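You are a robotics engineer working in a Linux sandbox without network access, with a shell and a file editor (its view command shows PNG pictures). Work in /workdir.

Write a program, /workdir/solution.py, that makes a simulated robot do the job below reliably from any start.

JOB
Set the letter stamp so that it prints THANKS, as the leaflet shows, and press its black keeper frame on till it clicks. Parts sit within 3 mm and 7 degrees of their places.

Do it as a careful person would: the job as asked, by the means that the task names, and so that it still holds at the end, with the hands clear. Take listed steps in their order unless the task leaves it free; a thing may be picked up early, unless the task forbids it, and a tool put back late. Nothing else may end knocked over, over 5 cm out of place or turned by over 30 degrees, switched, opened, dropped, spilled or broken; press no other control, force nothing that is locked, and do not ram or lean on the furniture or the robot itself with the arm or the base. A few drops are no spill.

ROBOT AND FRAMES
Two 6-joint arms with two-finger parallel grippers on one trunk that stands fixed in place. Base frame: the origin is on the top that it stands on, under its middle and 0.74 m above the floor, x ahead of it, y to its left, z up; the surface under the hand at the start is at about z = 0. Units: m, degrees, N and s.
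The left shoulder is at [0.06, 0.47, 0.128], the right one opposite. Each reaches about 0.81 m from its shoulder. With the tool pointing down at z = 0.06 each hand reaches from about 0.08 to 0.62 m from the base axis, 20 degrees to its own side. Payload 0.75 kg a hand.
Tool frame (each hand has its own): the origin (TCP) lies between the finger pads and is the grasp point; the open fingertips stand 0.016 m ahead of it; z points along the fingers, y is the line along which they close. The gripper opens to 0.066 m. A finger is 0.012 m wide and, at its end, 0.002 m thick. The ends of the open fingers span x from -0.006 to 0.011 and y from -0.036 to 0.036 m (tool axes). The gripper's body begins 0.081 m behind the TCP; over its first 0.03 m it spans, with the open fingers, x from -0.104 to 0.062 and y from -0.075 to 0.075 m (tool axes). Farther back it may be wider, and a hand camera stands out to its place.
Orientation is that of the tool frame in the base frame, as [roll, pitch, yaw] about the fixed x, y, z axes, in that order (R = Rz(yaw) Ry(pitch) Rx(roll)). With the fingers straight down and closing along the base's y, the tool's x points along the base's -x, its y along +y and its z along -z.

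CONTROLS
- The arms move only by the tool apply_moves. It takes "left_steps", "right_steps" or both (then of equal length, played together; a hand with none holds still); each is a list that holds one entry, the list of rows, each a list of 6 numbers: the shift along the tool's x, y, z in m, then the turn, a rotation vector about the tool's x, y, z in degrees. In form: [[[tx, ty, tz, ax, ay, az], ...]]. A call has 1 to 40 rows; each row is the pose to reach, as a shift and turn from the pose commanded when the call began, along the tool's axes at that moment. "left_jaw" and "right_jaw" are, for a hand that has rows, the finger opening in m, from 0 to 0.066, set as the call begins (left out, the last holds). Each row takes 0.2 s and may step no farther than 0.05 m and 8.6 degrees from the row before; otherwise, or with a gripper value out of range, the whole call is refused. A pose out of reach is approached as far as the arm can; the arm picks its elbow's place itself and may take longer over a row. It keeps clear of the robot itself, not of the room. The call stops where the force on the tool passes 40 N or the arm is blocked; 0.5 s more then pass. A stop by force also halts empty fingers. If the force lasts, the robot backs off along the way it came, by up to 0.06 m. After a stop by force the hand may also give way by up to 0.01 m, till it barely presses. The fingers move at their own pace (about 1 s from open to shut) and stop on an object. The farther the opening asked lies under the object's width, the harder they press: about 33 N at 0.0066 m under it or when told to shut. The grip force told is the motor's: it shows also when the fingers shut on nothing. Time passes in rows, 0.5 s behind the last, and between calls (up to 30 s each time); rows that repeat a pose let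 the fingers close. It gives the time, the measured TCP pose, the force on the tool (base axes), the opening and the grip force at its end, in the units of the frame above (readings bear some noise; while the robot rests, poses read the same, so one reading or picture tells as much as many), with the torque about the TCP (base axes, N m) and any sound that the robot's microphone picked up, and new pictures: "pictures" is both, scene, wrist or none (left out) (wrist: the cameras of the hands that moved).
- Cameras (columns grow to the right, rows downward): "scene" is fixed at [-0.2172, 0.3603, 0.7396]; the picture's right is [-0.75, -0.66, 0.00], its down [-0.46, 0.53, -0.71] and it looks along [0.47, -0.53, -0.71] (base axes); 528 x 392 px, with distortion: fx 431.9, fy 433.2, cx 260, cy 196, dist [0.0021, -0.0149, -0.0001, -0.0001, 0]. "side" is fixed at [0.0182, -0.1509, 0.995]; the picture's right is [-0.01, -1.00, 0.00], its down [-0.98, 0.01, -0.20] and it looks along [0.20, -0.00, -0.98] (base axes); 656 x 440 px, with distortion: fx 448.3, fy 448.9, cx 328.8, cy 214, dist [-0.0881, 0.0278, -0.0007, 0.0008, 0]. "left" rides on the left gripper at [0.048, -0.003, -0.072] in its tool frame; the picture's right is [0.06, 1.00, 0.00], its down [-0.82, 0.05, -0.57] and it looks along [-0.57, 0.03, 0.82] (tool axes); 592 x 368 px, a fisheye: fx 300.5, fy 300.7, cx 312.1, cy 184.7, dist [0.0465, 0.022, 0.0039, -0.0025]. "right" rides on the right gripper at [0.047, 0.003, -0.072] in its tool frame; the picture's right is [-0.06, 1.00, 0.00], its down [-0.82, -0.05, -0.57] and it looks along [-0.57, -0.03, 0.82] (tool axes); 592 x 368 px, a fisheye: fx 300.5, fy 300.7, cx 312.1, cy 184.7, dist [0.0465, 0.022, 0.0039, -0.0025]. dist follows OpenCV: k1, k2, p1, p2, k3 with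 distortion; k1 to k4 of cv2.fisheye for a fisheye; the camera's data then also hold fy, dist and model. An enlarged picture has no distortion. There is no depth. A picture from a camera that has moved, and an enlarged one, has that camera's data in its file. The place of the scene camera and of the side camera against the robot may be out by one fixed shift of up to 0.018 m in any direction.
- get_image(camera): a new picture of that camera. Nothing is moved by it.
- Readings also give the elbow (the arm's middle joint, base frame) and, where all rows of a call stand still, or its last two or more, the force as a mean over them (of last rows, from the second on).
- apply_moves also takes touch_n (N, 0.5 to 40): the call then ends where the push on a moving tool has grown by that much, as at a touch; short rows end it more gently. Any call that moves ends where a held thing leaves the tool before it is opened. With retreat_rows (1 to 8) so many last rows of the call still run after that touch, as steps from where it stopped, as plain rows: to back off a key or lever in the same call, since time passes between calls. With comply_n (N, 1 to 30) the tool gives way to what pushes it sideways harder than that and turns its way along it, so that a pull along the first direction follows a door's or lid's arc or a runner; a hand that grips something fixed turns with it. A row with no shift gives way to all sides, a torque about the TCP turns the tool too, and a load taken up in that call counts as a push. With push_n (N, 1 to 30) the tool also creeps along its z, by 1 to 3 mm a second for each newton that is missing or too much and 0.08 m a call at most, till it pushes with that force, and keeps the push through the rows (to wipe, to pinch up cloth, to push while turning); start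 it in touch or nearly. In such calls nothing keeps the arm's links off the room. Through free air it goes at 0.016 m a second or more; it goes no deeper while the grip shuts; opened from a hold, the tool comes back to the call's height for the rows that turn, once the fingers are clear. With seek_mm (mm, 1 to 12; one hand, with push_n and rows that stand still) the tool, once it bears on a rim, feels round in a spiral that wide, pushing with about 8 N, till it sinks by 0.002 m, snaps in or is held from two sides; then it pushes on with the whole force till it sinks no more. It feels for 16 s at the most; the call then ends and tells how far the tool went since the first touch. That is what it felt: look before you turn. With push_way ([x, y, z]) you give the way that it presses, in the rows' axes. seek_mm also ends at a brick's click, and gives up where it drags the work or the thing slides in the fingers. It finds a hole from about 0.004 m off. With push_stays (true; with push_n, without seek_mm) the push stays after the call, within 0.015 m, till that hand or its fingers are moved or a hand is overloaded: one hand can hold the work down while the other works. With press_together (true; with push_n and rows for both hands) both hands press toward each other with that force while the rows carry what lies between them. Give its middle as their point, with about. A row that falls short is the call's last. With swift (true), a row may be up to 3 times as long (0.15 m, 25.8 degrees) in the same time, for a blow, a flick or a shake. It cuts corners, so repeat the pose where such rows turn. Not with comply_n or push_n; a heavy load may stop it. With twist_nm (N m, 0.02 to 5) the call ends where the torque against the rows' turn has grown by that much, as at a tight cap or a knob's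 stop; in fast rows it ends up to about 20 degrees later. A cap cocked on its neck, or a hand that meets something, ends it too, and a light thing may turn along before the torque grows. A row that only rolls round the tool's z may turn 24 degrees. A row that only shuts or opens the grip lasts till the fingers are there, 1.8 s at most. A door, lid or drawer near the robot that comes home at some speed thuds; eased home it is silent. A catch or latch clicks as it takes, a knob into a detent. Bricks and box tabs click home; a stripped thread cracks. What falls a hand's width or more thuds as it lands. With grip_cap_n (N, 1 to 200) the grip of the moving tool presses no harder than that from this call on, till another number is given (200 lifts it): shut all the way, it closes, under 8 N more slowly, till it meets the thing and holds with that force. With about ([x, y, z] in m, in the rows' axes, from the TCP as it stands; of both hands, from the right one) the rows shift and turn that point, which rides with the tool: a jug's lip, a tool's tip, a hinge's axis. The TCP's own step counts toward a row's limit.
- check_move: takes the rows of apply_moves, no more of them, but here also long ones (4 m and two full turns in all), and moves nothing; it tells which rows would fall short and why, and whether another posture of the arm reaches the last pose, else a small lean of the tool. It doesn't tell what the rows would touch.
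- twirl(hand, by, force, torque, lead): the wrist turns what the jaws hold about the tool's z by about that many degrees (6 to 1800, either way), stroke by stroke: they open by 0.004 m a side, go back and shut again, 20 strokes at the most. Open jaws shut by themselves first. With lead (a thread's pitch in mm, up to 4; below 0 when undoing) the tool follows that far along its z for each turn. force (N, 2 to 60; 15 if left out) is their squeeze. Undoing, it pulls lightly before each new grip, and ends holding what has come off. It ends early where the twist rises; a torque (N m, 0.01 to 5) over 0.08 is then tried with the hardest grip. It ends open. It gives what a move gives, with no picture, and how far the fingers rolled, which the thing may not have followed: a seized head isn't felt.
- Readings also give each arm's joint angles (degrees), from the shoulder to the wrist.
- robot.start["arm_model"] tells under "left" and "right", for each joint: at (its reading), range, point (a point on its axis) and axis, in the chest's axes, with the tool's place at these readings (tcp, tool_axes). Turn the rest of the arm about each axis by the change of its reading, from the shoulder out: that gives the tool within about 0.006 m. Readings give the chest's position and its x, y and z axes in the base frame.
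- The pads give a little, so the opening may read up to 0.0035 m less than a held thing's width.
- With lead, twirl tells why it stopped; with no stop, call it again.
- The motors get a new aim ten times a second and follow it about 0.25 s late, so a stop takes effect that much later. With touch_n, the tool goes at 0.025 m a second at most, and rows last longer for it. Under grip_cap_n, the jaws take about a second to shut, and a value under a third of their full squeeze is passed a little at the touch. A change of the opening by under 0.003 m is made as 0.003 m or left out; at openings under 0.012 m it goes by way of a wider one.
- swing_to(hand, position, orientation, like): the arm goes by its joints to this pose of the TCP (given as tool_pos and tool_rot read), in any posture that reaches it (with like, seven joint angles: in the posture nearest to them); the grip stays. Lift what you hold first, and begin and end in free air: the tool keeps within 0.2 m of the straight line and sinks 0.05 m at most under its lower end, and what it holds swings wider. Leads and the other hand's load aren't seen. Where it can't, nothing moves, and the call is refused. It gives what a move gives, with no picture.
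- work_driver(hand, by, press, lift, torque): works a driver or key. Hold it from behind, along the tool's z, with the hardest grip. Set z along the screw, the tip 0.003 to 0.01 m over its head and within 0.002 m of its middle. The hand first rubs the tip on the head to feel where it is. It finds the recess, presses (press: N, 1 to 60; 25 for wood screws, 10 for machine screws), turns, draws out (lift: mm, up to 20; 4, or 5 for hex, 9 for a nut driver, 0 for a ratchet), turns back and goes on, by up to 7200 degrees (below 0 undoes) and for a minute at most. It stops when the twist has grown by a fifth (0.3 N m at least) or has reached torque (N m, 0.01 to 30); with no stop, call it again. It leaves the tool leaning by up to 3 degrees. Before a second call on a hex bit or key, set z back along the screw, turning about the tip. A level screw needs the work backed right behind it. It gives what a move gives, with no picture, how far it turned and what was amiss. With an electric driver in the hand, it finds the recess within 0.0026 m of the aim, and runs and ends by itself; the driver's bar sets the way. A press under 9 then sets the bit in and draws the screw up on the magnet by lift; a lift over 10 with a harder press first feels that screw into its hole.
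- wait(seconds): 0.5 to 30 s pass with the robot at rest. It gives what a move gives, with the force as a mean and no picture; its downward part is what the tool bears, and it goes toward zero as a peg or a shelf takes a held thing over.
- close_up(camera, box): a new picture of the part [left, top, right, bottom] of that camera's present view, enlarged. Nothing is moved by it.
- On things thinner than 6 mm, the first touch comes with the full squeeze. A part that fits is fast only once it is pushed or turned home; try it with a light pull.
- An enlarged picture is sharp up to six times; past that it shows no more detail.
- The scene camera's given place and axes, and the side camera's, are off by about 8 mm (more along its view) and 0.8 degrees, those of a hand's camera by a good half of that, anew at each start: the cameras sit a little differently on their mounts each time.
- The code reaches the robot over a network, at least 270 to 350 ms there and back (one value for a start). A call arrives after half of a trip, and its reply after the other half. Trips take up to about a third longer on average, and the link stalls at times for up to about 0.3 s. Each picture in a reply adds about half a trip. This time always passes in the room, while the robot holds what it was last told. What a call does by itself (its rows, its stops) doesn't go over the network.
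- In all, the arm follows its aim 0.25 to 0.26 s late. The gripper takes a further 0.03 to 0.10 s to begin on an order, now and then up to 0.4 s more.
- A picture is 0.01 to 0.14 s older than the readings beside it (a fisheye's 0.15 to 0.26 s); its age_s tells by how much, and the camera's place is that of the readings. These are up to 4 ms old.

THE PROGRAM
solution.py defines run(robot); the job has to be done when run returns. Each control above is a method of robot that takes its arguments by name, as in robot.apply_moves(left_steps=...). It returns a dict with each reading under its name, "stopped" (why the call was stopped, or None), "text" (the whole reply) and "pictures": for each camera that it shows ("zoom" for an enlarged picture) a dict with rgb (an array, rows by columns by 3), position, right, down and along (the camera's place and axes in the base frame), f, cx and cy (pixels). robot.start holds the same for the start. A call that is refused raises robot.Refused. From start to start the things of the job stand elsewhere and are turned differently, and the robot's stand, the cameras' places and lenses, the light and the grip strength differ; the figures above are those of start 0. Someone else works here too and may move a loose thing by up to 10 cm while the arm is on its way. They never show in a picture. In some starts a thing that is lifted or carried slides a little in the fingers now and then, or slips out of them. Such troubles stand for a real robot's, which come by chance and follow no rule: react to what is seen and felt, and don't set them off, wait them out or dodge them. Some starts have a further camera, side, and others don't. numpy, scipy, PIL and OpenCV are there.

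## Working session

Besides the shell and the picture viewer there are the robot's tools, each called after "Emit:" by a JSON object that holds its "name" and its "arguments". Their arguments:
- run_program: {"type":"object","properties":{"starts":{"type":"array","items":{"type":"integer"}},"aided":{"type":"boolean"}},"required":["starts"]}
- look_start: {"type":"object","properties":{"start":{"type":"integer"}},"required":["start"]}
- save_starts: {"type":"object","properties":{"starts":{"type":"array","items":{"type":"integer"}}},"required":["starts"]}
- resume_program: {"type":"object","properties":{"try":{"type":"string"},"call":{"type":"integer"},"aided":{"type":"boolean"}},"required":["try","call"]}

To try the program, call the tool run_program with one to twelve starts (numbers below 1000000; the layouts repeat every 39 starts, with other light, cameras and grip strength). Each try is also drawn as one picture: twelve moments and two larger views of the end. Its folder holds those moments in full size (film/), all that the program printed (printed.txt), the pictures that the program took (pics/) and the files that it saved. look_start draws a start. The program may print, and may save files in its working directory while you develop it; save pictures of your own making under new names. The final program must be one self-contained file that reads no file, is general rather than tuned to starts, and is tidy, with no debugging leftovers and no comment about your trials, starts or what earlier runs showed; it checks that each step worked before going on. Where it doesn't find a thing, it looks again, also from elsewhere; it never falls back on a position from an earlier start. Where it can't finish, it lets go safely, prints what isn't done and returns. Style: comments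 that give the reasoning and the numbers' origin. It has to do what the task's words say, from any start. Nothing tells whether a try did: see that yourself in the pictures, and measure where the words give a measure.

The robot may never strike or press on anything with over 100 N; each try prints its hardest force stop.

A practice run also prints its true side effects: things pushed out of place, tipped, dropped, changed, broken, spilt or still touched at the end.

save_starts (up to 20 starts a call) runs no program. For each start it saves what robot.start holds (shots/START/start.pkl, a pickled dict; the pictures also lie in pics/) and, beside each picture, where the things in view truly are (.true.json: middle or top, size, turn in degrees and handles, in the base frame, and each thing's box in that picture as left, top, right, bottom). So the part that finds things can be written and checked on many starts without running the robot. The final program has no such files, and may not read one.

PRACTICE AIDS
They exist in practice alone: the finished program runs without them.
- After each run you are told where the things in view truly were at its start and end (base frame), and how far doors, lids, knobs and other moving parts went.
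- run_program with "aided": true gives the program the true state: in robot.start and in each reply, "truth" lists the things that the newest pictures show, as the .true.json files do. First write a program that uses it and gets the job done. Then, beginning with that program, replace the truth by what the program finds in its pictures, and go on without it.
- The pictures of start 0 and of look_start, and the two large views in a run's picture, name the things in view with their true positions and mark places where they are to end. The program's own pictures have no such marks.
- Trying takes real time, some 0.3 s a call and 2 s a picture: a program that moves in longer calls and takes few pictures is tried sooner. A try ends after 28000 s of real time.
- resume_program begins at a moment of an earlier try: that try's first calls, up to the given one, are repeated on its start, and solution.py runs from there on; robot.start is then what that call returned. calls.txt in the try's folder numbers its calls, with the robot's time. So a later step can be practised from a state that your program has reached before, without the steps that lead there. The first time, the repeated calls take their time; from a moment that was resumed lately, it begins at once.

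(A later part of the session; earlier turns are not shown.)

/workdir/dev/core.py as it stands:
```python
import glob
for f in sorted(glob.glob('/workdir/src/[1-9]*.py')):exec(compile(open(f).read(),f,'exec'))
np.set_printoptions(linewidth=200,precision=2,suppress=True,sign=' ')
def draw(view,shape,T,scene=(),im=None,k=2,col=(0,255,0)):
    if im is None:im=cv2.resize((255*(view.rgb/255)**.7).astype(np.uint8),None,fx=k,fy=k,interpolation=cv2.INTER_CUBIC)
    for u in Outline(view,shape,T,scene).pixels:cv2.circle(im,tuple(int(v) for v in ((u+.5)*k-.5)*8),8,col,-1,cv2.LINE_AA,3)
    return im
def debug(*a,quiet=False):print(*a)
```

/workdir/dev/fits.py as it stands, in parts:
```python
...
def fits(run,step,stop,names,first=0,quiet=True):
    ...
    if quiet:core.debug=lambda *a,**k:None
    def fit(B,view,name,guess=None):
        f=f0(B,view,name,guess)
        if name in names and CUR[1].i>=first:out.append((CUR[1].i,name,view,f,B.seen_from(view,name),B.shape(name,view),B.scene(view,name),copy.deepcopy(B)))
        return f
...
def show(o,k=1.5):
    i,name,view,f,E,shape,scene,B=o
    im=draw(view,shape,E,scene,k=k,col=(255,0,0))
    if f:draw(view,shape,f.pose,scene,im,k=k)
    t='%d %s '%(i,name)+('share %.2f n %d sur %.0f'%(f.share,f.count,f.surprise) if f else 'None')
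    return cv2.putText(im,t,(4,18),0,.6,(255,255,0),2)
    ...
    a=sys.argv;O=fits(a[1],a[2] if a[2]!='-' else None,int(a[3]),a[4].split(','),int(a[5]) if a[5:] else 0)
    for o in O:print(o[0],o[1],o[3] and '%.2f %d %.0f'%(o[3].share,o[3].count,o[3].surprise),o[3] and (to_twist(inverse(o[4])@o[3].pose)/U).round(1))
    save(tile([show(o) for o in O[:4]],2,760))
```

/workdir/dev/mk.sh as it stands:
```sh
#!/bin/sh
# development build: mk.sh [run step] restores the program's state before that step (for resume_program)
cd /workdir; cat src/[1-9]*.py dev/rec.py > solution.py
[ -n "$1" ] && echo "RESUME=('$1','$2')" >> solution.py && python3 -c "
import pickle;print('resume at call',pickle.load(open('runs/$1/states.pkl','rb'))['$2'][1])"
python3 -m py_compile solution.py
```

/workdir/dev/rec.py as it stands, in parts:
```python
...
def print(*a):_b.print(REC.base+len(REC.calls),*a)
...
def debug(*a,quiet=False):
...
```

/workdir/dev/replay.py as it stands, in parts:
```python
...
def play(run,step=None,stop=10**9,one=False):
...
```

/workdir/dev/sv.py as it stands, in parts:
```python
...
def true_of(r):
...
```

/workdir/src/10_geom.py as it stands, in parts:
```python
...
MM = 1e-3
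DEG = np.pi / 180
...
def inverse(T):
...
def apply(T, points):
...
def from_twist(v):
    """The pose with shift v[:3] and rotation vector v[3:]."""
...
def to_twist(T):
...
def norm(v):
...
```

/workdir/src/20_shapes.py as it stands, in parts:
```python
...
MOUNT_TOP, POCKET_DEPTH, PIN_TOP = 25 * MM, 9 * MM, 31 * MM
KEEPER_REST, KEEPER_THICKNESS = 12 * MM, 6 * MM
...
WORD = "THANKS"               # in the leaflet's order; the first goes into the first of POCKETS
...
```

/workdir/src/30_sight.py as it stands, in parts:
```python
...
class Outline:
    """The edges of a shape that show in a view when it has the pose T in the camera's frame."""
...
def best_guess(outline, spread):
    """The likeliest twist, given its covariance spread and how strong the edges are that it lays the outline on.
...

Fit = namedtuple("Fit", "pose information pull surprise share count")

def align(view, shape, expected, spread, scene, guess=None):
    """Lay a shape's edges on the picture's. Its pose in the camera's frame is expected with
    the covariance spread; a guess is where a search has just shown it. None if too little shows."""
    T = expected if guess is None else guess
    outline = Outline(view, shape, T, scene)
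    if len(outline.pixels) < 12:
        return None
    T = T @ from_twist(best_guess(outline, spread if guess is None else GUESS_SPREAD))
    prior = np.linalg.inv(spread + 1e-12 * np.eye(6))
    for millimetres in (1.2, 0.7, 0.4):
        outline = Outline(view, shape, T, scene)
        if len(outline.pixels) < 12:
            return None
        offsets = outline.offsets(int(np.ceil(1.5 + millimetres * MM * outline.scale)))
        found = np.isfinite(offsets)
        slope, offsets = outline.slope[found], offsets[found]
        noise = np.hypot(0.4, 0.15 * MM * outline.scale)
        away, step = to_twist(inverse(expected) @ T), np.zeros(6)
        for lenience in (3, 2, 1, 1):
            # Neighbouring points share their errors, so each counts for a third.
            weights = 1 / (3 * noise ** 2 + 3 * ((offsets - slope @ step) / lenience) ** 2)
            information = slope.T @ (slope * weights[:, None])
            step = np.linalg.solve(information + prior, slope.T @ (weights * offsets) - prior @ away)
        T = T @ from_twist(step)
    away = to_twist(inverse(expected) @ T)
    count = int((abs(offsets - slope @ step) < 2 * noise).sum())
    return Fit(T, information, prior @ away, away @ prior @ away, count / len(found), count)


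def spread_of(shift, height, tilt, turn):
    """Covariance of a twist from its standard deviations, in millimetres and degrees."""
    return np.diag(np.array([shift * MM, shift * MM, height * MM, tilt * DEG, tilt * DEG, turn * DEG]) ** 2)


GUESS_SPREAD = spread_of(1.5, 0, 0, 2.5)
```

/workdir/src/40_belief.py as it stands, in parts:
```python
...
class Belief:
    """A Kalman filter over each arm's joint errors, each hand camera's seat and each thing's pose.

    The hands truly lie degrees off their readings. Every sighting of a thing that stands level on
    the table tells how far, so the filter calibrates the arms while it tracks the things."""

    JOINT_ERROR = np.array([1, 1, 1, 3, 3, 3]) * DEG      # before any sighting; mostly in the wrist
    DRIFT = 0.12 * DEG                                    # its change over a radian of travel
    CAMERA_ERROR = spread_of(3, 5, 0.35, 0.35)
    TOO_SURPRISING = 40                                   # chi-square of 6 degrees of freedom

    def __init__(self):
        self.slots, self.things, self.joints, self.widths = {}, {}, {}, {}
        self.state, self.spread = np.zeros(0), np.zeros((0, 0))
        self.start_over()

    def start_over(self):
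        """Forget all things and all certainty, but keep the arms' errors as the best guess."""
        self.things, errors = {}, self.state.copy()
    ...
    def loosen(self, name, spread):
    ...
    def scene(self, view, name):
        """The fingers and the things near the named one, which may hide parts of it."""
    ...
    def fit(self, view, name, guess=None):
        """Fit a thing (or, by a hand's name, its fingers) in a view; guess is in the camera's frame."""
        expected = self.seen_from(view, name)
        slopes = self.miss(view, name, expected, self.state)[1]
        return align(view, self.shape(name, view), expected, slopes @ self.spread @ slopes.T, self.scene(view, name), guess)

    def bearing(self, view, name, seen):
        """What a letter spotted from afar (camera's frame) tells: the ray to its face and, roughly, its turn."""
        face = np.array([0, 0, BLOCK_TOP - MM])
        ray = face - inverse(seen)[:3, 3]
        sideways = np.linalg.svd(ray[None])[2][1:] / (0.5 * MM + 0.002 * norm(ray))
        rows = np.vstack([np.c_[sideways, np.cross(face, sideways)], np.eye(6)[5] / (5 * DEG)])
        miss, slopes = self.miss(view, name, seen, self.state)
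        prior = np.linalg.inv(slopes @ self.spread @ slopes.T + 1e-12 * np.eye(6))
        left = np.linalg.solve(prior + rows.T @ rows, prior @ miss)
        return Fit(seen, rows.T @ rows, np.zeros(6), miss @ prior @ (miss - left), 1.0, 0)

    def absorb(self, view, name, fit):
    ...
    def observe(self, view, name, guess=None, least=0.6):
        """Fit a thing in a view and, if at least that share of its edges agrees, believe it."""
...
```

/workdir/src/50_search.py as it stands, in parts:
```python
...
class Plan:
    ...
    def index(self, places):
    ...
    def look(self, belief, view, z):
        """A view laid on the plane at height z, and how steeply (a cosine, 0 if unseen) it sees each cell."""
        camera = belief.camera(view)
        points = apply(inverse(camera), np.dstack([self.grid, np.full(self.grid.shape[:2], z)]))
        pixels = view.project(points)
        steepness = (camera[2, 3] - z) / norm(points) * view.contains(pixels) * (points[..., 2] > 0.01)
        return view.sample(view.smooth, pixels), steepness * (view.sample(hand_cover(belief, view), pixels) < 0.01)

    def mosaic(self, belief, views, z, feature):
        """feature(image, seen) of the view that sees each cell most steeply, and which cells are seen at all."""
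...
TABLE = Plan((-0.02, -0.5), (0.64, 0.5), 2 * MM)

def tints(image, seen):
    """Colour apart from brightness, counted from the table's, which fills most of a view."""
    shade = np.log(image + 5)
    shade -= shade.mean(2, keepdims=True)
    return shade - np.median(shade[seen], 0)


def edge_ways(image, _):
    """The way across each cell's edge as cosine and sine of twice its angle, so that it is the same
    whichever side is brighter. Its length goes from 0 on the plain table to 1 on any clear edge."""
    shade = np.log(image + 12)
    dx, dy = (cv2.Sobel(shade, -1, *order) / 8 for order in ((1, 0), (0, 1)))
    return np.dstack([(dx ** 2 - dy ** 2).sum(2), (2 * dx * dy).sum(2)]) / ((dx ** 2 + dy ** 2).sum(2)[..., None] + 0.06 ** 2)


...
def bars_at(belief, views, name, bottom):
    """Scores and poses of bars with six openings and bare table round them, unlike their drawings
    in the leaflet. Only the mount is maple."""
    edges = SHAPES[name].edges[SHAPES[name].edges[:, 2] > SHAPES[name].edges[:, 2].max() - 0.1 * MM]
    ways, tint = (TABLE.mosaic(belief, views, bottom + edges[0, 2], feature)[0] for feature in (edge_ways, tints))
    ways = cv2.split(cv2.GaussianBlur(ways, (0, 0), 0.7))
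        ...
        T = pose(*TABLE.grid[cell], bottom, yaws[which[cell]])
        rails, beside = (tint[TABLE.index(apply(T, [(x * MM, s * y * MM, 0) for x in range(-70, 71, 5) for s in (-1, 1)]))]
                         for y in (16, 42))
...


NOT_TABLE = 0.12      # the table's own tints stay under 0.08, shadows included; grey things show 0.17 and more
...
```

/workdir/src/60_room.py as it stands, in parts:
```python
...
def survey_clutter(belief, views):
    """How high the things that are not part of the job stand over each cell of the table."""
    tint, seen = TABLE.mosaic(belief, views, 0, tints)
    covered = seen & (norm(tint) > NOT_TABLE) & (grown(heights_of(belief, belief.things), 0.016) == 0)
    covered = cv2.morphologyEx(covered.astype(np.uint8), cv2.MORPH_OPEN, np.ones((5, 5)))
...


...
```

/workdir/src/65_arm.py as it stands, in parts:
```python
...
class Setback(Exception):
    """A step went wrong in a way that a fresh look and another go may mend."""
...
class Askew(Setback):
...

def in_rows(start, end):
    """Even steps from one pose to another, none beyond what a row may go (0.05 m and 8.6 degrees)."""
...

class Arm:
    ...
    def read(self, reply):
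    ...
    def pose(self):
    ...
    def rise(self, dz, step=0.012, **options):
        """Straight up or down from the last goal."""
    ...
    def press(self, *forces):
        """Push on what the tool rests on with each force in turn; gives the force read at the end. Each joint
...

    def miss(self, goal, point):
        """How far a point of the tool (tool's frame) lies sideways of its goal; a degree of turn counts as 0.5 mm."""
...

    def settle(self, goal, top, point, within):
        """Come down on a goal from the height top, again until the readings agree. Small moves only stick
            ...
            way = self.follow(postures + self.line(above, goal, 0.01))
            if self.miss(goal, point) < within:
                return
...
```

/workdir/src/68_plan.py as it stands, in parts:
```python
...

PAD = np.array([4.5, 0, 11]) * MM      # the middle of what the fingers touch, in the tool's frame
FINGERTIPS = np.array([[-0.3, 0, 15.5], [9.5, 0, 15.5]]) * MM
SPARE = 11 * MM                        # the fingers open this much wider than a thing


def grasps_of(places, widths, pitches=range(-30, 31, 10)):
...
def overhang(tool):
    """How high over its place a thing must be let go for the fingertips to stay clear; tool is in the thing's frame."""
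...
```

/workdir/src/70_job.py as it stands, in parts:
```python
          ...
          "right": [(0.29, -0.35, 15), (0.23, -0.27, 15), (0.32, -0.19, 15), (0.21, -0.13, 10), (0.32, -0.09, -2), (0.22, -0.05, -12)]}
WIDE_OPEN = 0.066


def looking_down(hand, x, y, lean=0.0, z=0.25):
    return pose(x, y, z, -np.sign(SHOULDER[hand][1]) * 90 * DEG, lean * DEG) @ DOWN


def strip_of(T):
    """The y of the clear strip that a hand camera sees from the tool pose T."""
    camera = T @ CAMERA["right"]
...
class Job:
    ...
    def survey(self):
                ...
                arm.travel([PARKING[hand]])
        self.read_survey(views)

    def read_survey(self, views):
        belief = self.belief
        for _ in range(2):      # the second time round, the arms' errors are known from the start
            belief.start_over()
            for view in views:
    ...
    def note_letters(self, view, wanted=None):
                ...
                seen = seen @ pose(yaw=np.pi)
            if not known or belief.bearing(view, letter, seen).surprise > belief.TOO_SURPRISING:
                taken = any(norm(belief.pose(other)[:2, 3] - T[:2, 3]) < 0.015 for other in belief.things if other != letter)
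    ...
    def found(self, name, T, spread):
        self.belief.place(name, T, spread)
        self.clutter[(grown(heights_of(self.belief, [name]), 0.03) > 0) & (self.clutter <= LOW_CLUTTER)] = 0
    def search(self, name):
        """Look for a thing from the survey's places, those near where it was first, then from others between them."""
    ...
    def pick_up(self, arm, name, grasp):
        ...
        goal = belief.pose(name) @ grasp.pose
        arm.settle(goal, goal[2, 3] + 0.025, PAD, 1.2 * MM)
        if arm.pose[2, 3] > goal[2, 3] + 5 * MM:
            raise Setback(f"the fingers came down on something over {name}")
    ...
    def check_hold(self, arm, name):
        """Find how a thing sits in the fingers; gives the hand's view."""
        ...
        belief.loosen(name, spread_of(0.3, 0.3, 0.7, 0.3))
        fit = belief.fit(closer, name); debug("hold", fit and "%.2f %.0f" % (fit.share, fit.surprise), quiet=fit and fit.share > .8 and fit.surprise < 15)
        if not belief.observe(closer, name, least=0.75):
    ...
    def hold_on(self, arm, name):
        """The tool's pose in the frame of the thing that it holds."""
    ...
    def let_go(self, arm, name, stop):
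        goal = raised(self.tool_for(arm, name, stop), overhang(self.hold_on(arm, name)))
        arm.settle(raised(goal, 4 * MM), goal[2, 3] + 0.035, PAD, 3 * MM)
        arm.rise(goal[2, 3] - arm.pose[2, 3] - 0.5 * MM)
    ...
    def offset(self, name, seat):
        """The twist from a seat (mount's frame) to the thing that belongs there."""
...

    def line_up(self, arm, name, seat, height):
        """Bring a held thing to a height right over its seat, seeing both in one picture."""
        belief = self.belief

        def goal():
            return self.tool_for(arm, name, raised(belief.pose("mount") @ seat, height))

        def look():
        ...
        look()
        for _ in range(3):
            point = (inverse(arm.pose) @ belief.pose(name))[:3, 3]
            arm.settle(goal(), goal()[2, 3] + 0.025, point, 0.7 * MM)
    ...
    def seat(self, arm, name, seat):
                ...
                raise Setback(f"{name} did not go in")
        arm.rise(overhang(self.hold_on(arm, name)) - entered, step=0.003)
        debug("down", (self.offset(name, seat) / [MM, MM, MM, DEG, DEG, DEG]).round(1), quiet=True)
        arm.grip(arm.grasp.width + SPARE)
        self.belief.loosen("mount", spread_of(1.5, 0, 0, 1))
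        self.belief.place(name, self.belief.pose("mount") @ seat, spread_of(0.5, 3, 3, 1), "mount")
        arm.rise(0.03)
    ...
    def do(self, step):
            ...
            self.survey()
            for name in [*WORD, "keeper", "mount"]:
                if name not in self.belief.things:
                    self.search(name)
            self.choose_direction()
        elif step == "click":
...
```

View /workdir/dev/m1.png

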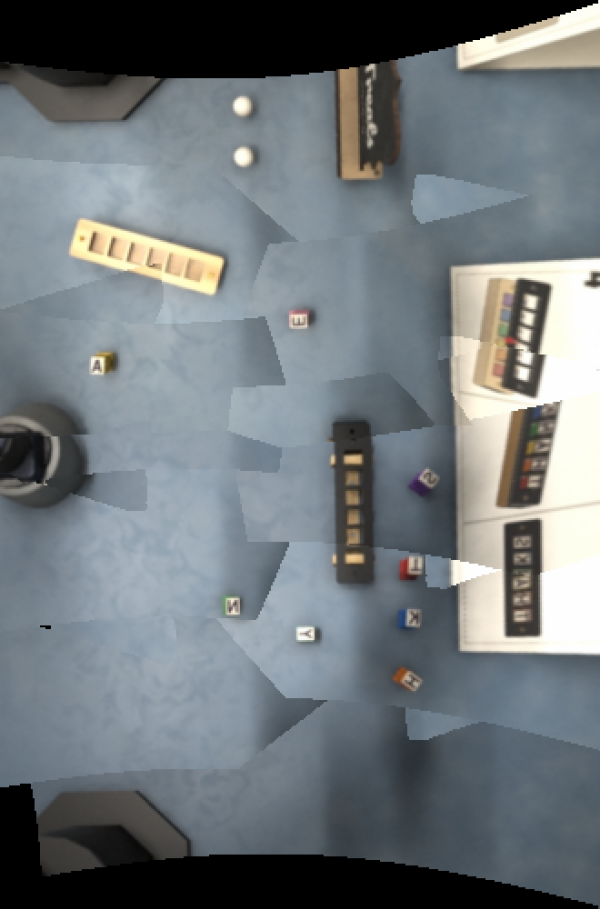

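```bash
cd /workdir/dev && cat svall.py; cat > t2.py <<'E'
from replay import *
import core,sys
core.debug=lambda *a,**k:None
def note(J,views,name):
    if name=='keeper':return
    B=J.belief;tr=true_of(int(run.split('start')[1])%39);out=[]
    for n,z in(('mount',.025),('keeper',.018)):
        T=pose(*tr[n][:2],0,tr[n][2]*DEG)
        def feat(im,seen):
            s=np.log(im+5);return s-np.median(s[seen],0)
        t=TABLE.mosaic(B,views,z,feat)[0]
        r=t[TABLE.index(apply(T,[(x*MM,s*16*MM,0) for x in range(-70,71,5) for s in(-1,1)]))]
        out+=[np.median(r[:,0]-r[:,2]),np.median(r.mean(1)),np.median(r[:,0])]
    print(run,np.array(out),flush=True);raise End
Job.note_bar=note
for run in sys.argv[1:]:play(run,None,32)
E
export OMP_NUM_THREADS=1; (python3 t2.py $(ls ../runs | grep ^016) 015_start1 > /tmp/a &  python3 t2.py $(ls ../runs | grep ^017) > /tmp/b; wait); cat /tmp/a /tmp/b
```

```text
"""replay the recorded surveys with the present code and compare with the truth"""
from replay import *
import core,sys
core.debug=lambda *a,**k:print('   ',*a) if a[0]=='moved' or not k.get('quiet') else None
for run in sys.argv[1:]:
    F=Fake(run);J=Job(F);t=time.time();V=[v for v,_ in zip(views(run,Belief()),range(11))];J.read_survey(V);B=J.belief;tr=true_of(int(run.split('start')[1]))
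    e={n:(B.pose(n)[:2,3]-tr[n][:2])/MM for n in B.things if n in tr}
    print(run,'%.0fs'%(time.time()-t),'missing',[n for n in [*STROKES,'mount','keeper'] if n not in B.things],'shift',np.median(list(e.values()),0).round(0),'worst %.0f'%max(norm(v-np.median(list(e.values()),0)) for v in e.values()),'keeper z %.1f'%(B.pose('keeper')[2,3]/MM))
016_start39 [ 0.57  0.29  0.57  0.24 -0.74 -0.61]
016_start41 [ 0.56  0.18  0.44  0.24 -0.3  -0.17]
016_start43 [ 0.59  0.45  0.74  0.22 -0.81 -0.69]
016_start47 [ 0.81 -0.17  0.21  0.21 -0.77 -0.65]
016_start51 [ 0.66  0.44  0.76  0.19 -0.15 -0.11]
016_start56 [ 0.63  0.45  0.78  0.21 -0.36 -0.24]
015_start1 [ 0.61  0.48  0.79  0.22 -0.75 -0.61]
017_start57 [ 0.6   0.46  0.75  0.24 -0.91 -0.79]
017_start63 [ 0.67  0.47  0.78  0.23 -0.73 -0.58]
017_start65 [ 0.67  0.55  0.89  0.23 -0.8  -0.67]
017_start69 [ 0.82  0.02  0.42  0.21 -0.45 -0.34]
017_start74 [ 0.64  0.29  0.6   0.22 -0.86 -0.79]
017_start75 [ 0.64  0.41  0.72  0.24 -0.79 -0.66]
017_start78 [ 0.54  0.39  0.67  0.22 -0.76 -0.64]
017_start95 [ 0.46  0.44  0.64  0.27 -0.08 -0.05]
```

```bash
cd /workdir && for r in 57 63 69 74 75 78; do echo == $r; awk '/ keeper (left|right)/{p=1} p' runs/017_start$r/log.txt | grep -v "press\|^[0-9]* #" | cut -c1-60 | tr -s ' ' | tr '\n' ';' ; echo; done; cat dev/lstat.py
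```

```text
== 57
180 keeper right 2.6 ;191 hold 0.91 0;197 hold 0.86 0;197 miss 0.5;198 entered [-0.5 0.8 18.2 0.2 0.1 0.5];199 nudged [-0.6 0.9 18.1 0.2 0.2 0.4];202 keeper right 1.9 ;205 hold 0.92 0;208 hold 0.84 0;208 miss 0.9;209 entered [-1.1 0.1 15.7 0.2 -0.3 0.3];210 down [-1. 0.2 12.9 0.3 -0.3 0.1];214 after False [ 0. -0. 0. -0. -0. 0.];216 bar keeper [ 0.1125 -0.2875 0.0399] 7.9;216 keeper right 3.0 ;224 hold 1.00 4;230 hold 0.89 0;230 miss 1.0;231 entered [-0.4 0.3 13.8 -0.3 -0.2 0.1];232 down [ 0.3 0.6 9.3 -0.1 -0.4 0.2];236 after True [ 0.3 0. 1.4 0.2 0.4 -0. ];
== 63
185 keeper right 0.0 ;194 hold 0.97 4;200 hold 0.94 0;200 miss 0.1;201 entered [-0.8 -1.3 19.3 -0. 0. -0.2];202 nudged [-0.8 -1.4 19.3 -0.1 0.1 -0.2];205 keeper right 1.0 ;209 hold 0.92 0;215 hold 0.93 0;215 miss 0.5;216 entered [ 0.8 1. 17.1 0.4 0. -0.4];217 nudged [ 0.3 -0.3 14.1 0.1 0.2 -0.4];219 down [ 0.6 1.6 10.6 0.5 0.1 -0.5];223 after False [ 0. 0. 0. -0. -0. -0.];223 keeper right 1.1 ;233 hold 0.97 0;239 hold 0.95 0;239 miss 2.4;245 hold 0.92 0;245 miss 3.0;251 hold 0.96 0;251 miss 0.5;252 entered [ 0.2 0.9 16.2 -0.2 0.1 -0.1];253 down [-0.3 0.3 6.8 -0.1 0.1 -0. ];257 after True [-0.8 0.2 1.1 -0.6 -0.7 0. ];
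== 69
159 keeper right 0.0 ;170 hold 0.96 0;176 hold 0.87 0;176 miss 0.6;177 entered [ 0.3 -0.2 17. -0.2 -0.2 0.2];178 nudged [-1.5 1.4 10.8 0.4 0.3 0.1];180 down [-0.4 0.5 6.8 0.1 0.1 0.1];184 after True [ 0.5 0. 1.5 0.5 0.3 -0.1];
== 74
247 keeper left 1.7 ;259 hold 0.86 0;264 hold 0.84 0;264 miss 0.2;265 entered [-0.4 -0.4 13.4 -0.5 -0.1 0.2];266 down [ 0.7 -0.1 5.9 -0.5 -0.3 0.2];270 after True [0.3 0.2 1.5 0.1 0.2 0.1];
== 75
215 keeper right 1.6 ;225 hold 0.84 0;230 hold 0.80 0;230 miss 0.5;231 entered [-1. 0. 13.7 0.3 -0. -0. ];232 down [-0.8 0.6 7. 0.3 0.1 0. ];236 after True [-1. 0. 1.1 -0. -1.3 -0. ];
== 78
207 keeper right 1.0 ;216 hold 0.90 4;222 hold 0.97 0;222 miss 0.6;223 entered [-0.1 -0.9 17.9 -0.3 0.1 -0. ];224 nudged [-0.1 -0.8 17.7 -0.4 0. -0. ];227 keeper right 1.0 ;230 hold 0.95 1;236 hold 0.92 0;236 miss 0.8;237 entered [ 0.5 0.4 13.7 -0.2 0. -0.1];238 down [ 0.5 -0.3 1.6 -0.4 -0.1 -0.1];242 after True [ 0.2 -0.4 1.3 -0.4 -0.5 -0.1];
"""collect the rectified patches round every blob in the recorded surveys, labelled by truth"""
from replay import *
import core,sys,os
core.debug=lambda *a,**k:None
def collect(run):
    s=int(run.split('start')[1]);tr=true_of(s)
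    F=Fake(run);J=restore(run,'T',F);B=J.belief;out=[]
    V=[v for v,_ in zip(views(run,copy.deepcopy(B)),range(11))]
    known={n:B.pose(n) for n in B.things if n in STROKES}
    for k,v in enumerate(V):
        camera=B.camera(v);height=camera[2,3]-PLATE_TOP
        plan=Plan(camera[:2,3]-1.2*height,camera[:2,3]+1.2*height,MM)
        image,steep=plan.look(B,v,(PLATE_TOP+BLOCK_TOP)/2);white=image.min(2)
        usable=cv2.erode((steep>0.62).astype(np.uint8),np.ones((17,17)),borderValue=0)
        usable[:16],usable[-16:],usable[:,:16],usable[:,-16:]=0,0,0,0
        plates=cv2.morphologyEx(white,cv2.MORPH_CLOSE,np.ones((5,5)))
        blobs=(cv2.GaussianBlur(plates,(0,0),5)-cv2.GaussianBlur(plates,(0,0),12))*usable
        for r,c in peaks(blobs,15,3,40):
            p=plan.grid[r,c];L=min(known,key=lambda n:norm(known[n][:2,3]-p));d=norm(known[L][:2,3]-p)
            out.append((run,k,L if d<.009 else '?' if d<.03 else '-',tr[L][2] if L in tr else 0,image[r-16:r+17,c-16:c+17].copy(),steep[r,c],p))
    return out
if __name__=='__main__':
    D=pickle.load(open('patches.pkl','rb')) if os.path.exists('patches.pkl') else {}
    for r in sys.argv[1:]:
        if r not in D:D[r]=collect(r)
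    pickle.dump(D,open('patches.pkl','wb'));print({r:len(v) for r,v in D.items()})
```

```bash
cd /workdir && grep -n "guess\|\.count\|PIN_TOP\|KEEPER_THICKNESS\|NEAR" src/*.py | grep -v best_guess; grep -c "entered" runs/01[67]*/log.txt; grep -h "nudged" runs/01[67]*/log.txt | tr -s ' '; grep -h "after" runs/01[67]*/log.txt | grep -v True; grep -h "miss" runs/017*/log.txt | awk '{print $3}' | sort -n | tr '\n' ' '
```

```text
src/20_shapes.py:5:FAR, NEAR = 1, -1
src/20_shapes.py:18:        Some edges show only on the side that is FAR from the camera or NEAR it."""
src/20_shapes.py:44:MOUNT_TOP, POCKET_DEPTH, PIN_TOP = 25 * MM, 9 * MM, 31 * MM
src/20_shapes.py:45:KEEPER_REST, KEEPER_THICKNESS = 12 * MM, 6 * MM
src/20_shapes.py:81:                for height, side in ((30, FAR), (28.4, NEAR)):
src/30_sight.py:27:        return cv2.remap(image, pixels.astype(np.float32), None, cv2.INTER_LINEAR, borderMode=cv2.BORDER_REPLICATE)
src/30_sight.py:116:def align(view, shape, expected, spread, scene, guess=None):
src/30_sight.py:118:    the covariance spread; a guess is where a search has just shown it. None if too little shows."""
src/30_sight.py:119:    T = expected if guess is None else guess
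src/40_belief.py:22:        """Forget all things and all certainty, but keep the arms' errors as the best guess."""
src/40_belief.py:103:    def fit(self, view, name, guess=None):
src/40_belief.py:104:        """Fit a thing (or, by a hand's name, its fingers) in a view; guess is in the camera's frame."""
src/40_belief.py:107:        return align(view, self.shape(name, view), expected, slopes @ self.spread @ slopes.T, self.scene(view, name), guess)
src/40_belief.py:129:    def observe(self, view, name, guess=None, least=0.6):
src/40_belief.py:131:        fit = self.fit(view, name, guess)
runs/016_start39/log.txt:6
runs/016_start41/log.txt:7
runs/016_start43/log.txt:7
runs/016_start47/log.txt:8
runs/016_start51/log.txt:7
runs/016_start56/log.txt:5
runs/017_start57/log.txt:10
runs/017_start63/log.txt:9
runs/017_start65/log.txt:0
runs/017_start69/log.txt:7
runs/017_start74/log.txt:9
runs/017_start75/log.txt:9
runs/017_start78/log.txt:8
runs/017_start95/log.txt:0
185 nudged [-0.3 1. 3.4 0.1 0.1 0.1]
270 nudged [ 0.4 -0.8 17.7 -0.2 -0.1 -0.2]
136 nudged [-0. -2.7 8.4 -0.5 -0.3 0.3]
199 nudged [-0.6 0.9 18.1 0.2 0.2 0.4]
136 nudged [-0.1 -1.6 2.3 -0.5 0.3 0.1]
202 nudged [-0.8 -1.4 19.3 -0.1 0.1 -0.2]
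217 nudged [ 0.3 -0.3 14.1 0.1 0.2 -0.4]
178 nudged [-1.5 1.4 10.8 0.4 0.3 0.1]
158 nudged [ 3.7 -0.3 12.2 0.2 -2.3 -0.3]
216 nudged [-3. -0.7 9.4 -0.3 0.9 -0.1]
71 nudged [ 1.3 1.1 7.8 0.3 -1.7 -0.2]
160 nudged [ 1. 0.7 8. 0. -1.3 -0.3]
224 nudged [-0.1 -0.8 17.7 -0.4 0. -0. ]
214 after False [ 0. -0.  0. -0. -0.  0.]
223 after False [ 0.  0.  0. -0. -0. -0.]
0.1 0.1 0.2 0.2 0.2 0.2 0.3 0.3 0.4 0.4 0.4 0.4 0.4 0.4 0.5 0.5 0.5 0.5 0.5 0.5 0.5 0.5 0.5 0.6 0.6 0.6 0.6 0.6 0.6 0.6 0.6 0.7 0.7 0.7 0.7 0.8 0.8 0.8 0.8 0.8 0.8 0.9 0.9 0.9 0.9 0.9 1.0 1.0 1.0 1.0 1.1 1.1 1.1 1.3 1.4 1.5 1.5 1.5 2.1 2.4 3.0 
```

```bash
cd /workdir && cat > /tmp/ed.py <<'E'
def rep(f,*pairs):
    p='/workdir/src/'+f+'.py';s=open(p).read()
    for a,b in zip(pairs[::2],pairs[1::2]):
        if isinstance(a,tuple):
            i=s.index(a[0]);j=s.index(a[1],i) if a[1] else len(s);s=s[:i]+b+s[j:]
        else:
            assert s.count(a)==1,(f,a,s.count(a));s=s.replace(a,b)
    open(p,'w').write(s)
E
cp /tmp/ed.py dev/ed.py; cd dev; python3 - <<'E'
from ed import rep
rep('20_shapes',"MOUNT_TOP, POCKET_DEPTH, PIN_TOP = 25 * MM, 9 * MM, 31 * MM\nKEEPER_REST, KEEPER_THICKNESS = 12 * MM, 6 * MM",
"MOUNT_TOP, POCKET_DEPTH = 25 * MM, 9 * MM\nKEEPER_REST = 12 * MM         # the top of the cradle that it lies on at first")
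rep('30_sight',('Fit = namedtuple','    prior = np.linalg.inv'),'''# share: how many of the edges agree; surprise: the chi-square of the pose against what was expected
Fit = namedtuple("Fit", "pose information pull surprise share")
NO_FIT = Fit(None, None, None, np.inf, 0.0)
TOO_SURPRISING = 40      # for 6 degrees of freedom


def align(view, shape, expected, spread, scene):
    """Lay a shape's edges on the picture's. Its pose in the camera's frame is expected with the covariance spread."""
    outline = Outline(view, shape, expected, scene)
    if len(outline.pixels) < 12:
        return NO_FIT
    T = expected @ from_twist(best_guess(outline, spread))
''',"        if len(outline.pixels) < 12:\n            return None","        if len(outline.pixels) < 12:\n            return NO_FIT",
("    count = int((abs(","\n\ndef spread_of"),'''    surprise, share = away @ prior @ away, (abs(offsets - slope @ step) < 2 * noise).sum() / len(found)
    return Fit(T, information, prior @ away, surprise, share) if surprise < TOO_SURPRISING else NO_FIT
''',"\n\nGUESS_SPREAD = spread_of(1.5, 0, 0, 2.5)\n","")
rep('40_belief',"    TOO_SURPRISING = 40                                   # chi-square of 6 degrees of freedom\n","",
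("    def fit(self","        expected = self.seen_from"),'''    def fit(self, view, name, slack=0):
        """Fit a thing (or, by a hand's name, its fingers) in a view; slack adds to the covariance of its pose."""
''',"slopes @ self.spread @ slopes.T, self.scene(view, name), guess)","slopes @ self.spread @ slopes.T + slack, self.scene(view, name))",
"(miss - left), 1.0, 0)","(miss - left), 1.0)",
("    def observe(",None),'''    def observe(self, view, name, least=0.6):
        """Fit a thing in a view and, if at least that share of its edges agrees, believe it."""
        fit = self.fit(view, name)
        if fit.share >= least:
            self.absorb(view, name, fit)
        return fit.share >= least
''')
rep('50_search',("def tints(","\n\ndef edge_ways"),'''def shades(image, seen):
    """The logarithms of the colours, counted from the table's, which fills most of a view."""
    shade = np.log(image + 5)
    return shade - np.median(shade[seen], 0)


def unlike_table(shade):
    """Whether a colour differs from the table's apart from its brightness. The table's
    own stay under 0.08 in this measure, shadows included; grey things show 0.17 and more."""
    return norm(shade - shade.mean(-1, keepdims=True)) > 0.12


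def is_maple(shade):
    """Maple is both brighter and redder than the keeper: 1 to 1.6 in this measure against -0.4 to 0.25."""
    return np.median(2 * shade[:, 0] - shade[:, 2]) > 0.6
''',"ways, tint = (TABLE.mosaic(belief, views, bottom + edges[0, 2], feature)[0] for feature in (edge_ways, tints))","ways, shade = (TABLE.mosaic(belief, views, bottom + edges[0, 2], feature)[0] for feature in (edge_ways, shades))",
("        rails, beside = (tint",None),'''        rails, beside = (shade[TABLE.index(apply(T, [(x * MM, s * y * MM, 0) for x in range(-70, 71, 5) for s in (-1, 1)]))]
                         for y in (16, 42))
        if unlike_table(beside).mean() < 0.7 and is_maple(rails) == (name == "mount"):
            yield score[cell], T
''')
rep('60_room',"tint, seen = TABLE.mosaic(belief, views, 0, tints)","shade, seen = TABLE.mosaic(belief, views, 0, shades)","(norm(tint) > NOT_TABLE)","unlike_table(shade)")
rep('65_arm',("    def miss(self","    def settle"),'''    def miss(self, goal, points):
        """How far some points of the tool (tool's frame) lie sideways of their goals, at most."""
        return norm((apply(self.pose, points) - apply(goal, points))[:, :2]).max()

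''',"def settle(self, goal, top, point, within)","def settle(self, goal, top, within, points=PADS)","self.miss(goal, point) <","self.miss(goal, points) <",
"def in_rows(",'''PAD = np.array([4.5, 0, 11]) * MM                     # the middle of what the fingers touch, in the tool's frame
PADS = PAD + np.array([[0, -15, 0], [0, 15, 0]]) * MM      # and of each pad, opened for a block


def in_rows(''')
rep('68_plan',"PAD = np.array([4.5, 0, 11]) * MM      # the middle of what the fingers touch, in the tool's frame\n","")
rep('70_job',"belief.TOO_SURPRISING","TOO_SURPRISING",
"        self.read_survey(views)\n",'''        self.read_survey(views)
        for name in [*WORD, "keeper", "mount"]:
            if name not in self.belief.things:
                self.search(name)
                self.clutter = survey_clutter(self.belief, views)      # it had been taken for clutter
''',
'''            for name in [*WORD, "keeper", "mount"]:
                if name not in self.belief.things:
                    self.search(name)
            self.choose''','            self.choose',
'''        arm.settle(goal, goal[2, 3] + 0.025, PAD, 1.2 * MM)
        if arm''','''        arm.settle(goal, goal[2, 3] + 0.025, 1.3 * MM)
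        if arm''',"0.035, PAD, 3 * MM)","0.035, 3 * MM)","0.025, PAD, 1.2 * MM)","0.025, 1.3 * MM)",
('        fit = belief.fit(closer, name); debug','        return view\n'),'''        before, fit = belief.pose(name), belief.fit(closer, name)
        debug("hold", "%.2f %.0f" % (fit.share, fit.surprise), quiet=fit.share > .7 and fit.surprise < 15)
        if fit.share < 0.8:
            # A wide search always finds somewhat more edges; after a true slide it finds many more.
            slack = spread_of(3, 4, 8, 2)
            wide = belief.fit(closer, name, slack)
            debug("wide", "%.2f %.0f" % (wide.share, wide.surprise), quiet=True)
            if wide.share > fit.share + 0.12:
                belief.loosen(name, slack)
                fit = wide
        if fit.share < 0.55:
            raise Askew(name)
        belief.absorb(closer, name, fit)
        slide = to_twist(inverse(before) @ belief.pose(name))
        debug("slide", (slide / [MM, MM, MM, DEG, DEG, DEG]).round(1), quiet=norm(slide[:3]) < 2 * MM and norm(slide[3:]) < 2 * DEG)
        if norm(slide[:2]) > 4 * MM or norm(slide[3:]) > 4 * DEG:      # enough to call for another posture
            raise Setback(f"{name} has slid in the fingers")
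''',
'''def line_up(self, arm, name, seat, height):
        """Bring a held thing to a height right over its seat, seeing both in one picture."""
        belief = self.belief
''','''def line_up(self, arm, name, seat):
        """Bring a held thing right over its seat, seeing both in one picture."""
        belief, entry = self.belief, ENTRY[name]
''',"seat, height))\n","seat, entry.clear))\n",
("        for _ in range(3):\n            point","        arm.rise(overhang(self.hold_on(arm, name)) - entered"),'''        for _ in range(4):
            ends = apply(inverse(arm.pose) @ belief.pose(name), [(-entry.arm, 0, 0), (entry.arm, 0, 0)])
            arm.settle(goal(), goal()[2, 3] + 0.025, 0.7 * entry.play, ends)
            look()
            debug("miss %.1f" % (arm.miss(goal(), ends) / MM), (self.offset(name, seat) / [MM, MM, MM, DEG, DEG, DEG]).round(1), quiet=True)
            if arm.miss(goal(), ends) < entry.play:
                return

    def enter(self, arm, name, seat):
        """Lower a thing that is lined up past where it could catch; gives whether it went in."""
        entered = ENTRY[name].entered
        arm.rise(entered - self.offset(name, seat)[2], step=0.003)
        debug("entered", (self.offset(name, seat) / [MM, MM, MM, DEG, DEG, DEG]).round(1), quiet=True)
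        if self.offset(name, seat)[2] > entered + 2 * MM:
            arm.press(3, 6)      # more than the joints' friction, too little to harm
            caught = self.offset(name, seat)[2] > entered + 2 * MM
            debug("nudged", (self.offset(name, seat) / [MM, MM, MM, DEG, DEG, DEG]).round(1))
            arm.press(0)
            if caught:
                return False
        if name == "keeper":      # caught at one end, it tips in the fingers while the hand goes on down
            self.check_hold(arm, name)
            debug("seen", (self.offset(name, seat) / [MM, MM, MM, DEG, DEG, DEG]).round(1), quiet=True)
            return self.offset(name, seat)[2] + ENTRY[name].arm * abs(self.offset(name, seat)[4]) < entered + 3 * MM
        return True

    def seat(self, arm, name, seat):
        self.line_up(arm, name, seat)
        self.belief.loosen("mount", spread_of(1.5, 0, 0, 1))      # it is light, and what goes in may drag it
        if not self.enter(arm, name, seat):
            arm.rise(0.02)
            raise Setback(f"{name} did not go in")
''',"self.hold_on(arm, name)) - entered,","self.hold_on(arm, name)) - ENTRY[name].entered,",
'''        self.belief.loosen("mount", spread_of(1.5, 0, 0, 1))
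        self.belief.place''','        self.belief.place',
"WIDE_OPEN = 0.066\n",'''WIDE_OPEN = 0.066

# How a thing goes in: its heights over the seat when just clear and when 4.5 mm past where it could catch, how far
# out from its middle it must fit, and how near it is lined up there. A block's chamfer takes up 1.8 mm; the
# keeper's windows clear each block by 1 mm, less the block's own 0.3 mm of play.
Entry = namedtuple("Entry", "clear entered arm play")
ENTRY = dict.fromkeys(WORD, Entry(12 * MM, 4.5 * MM, 14 * MM, 1.1 * MM))
ENTRY["keeper"] = Entry(21.5 * MM, 14.5 * MM, 55 * MM, 0.65 * MM)
''')
E
sed -i "s/def fit(B,view,name,guess=None):/def fit(B,view,name,slack=0):/; s/f=f0(B,view,name,guess)/f=f0(B,view,name,slack)/; s/if f:draw/if f.share:draw/; s/'share %.2f n %d sur %.0f'%(f.share,f.count,f.surprise) if f else 'None'/'share %.2f sur %.0f'%(f.share,f.surprise)/; s/o\[3\] and '%.2f %d %.0f'%(o\[3\].share,o\[3\].count,o\[3\].surprise),o\[3\] and/'%.2f %.0f'%(o[3].share,o[3].surprise),o[3].share and/" fits.py
sed -i "s/tr=true_of(int(run.split('start')\[1\]))/tr=true_of(int(run.split('start')[1])%39)/" svall.py
export OMP_NUM_THREADS=1; (python3 svall.py 017_start95 017_start65 016_start47 > /tmp/a &  python3 svall.py 017_start69 016_start51 016_start41 > /tmp/b; wait); cat /tmp/a /tmp/b; cd ..; sh dev/mk.sh
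```

```text
017_start95 12s missing ['S'] shift [ 10.   8.] worst 10 keeper z 12.6
017_start65 13s missing [] shift [ 2. -1.] worst 1 keeper z 12.0
016_start47 13s missing [] shift [-2. -3.] worst 8 keeper z 12.1
017_start69 12s missing [] shift [-3. -2.] worst 1 keeper z 11.8
016_start51 13s missing [] shift [ 6. -2.] worst 2 keeper z 11.7
016_start41 13s missing [] shift [ 6. -1.] worst 2 keeper z 12.1
```

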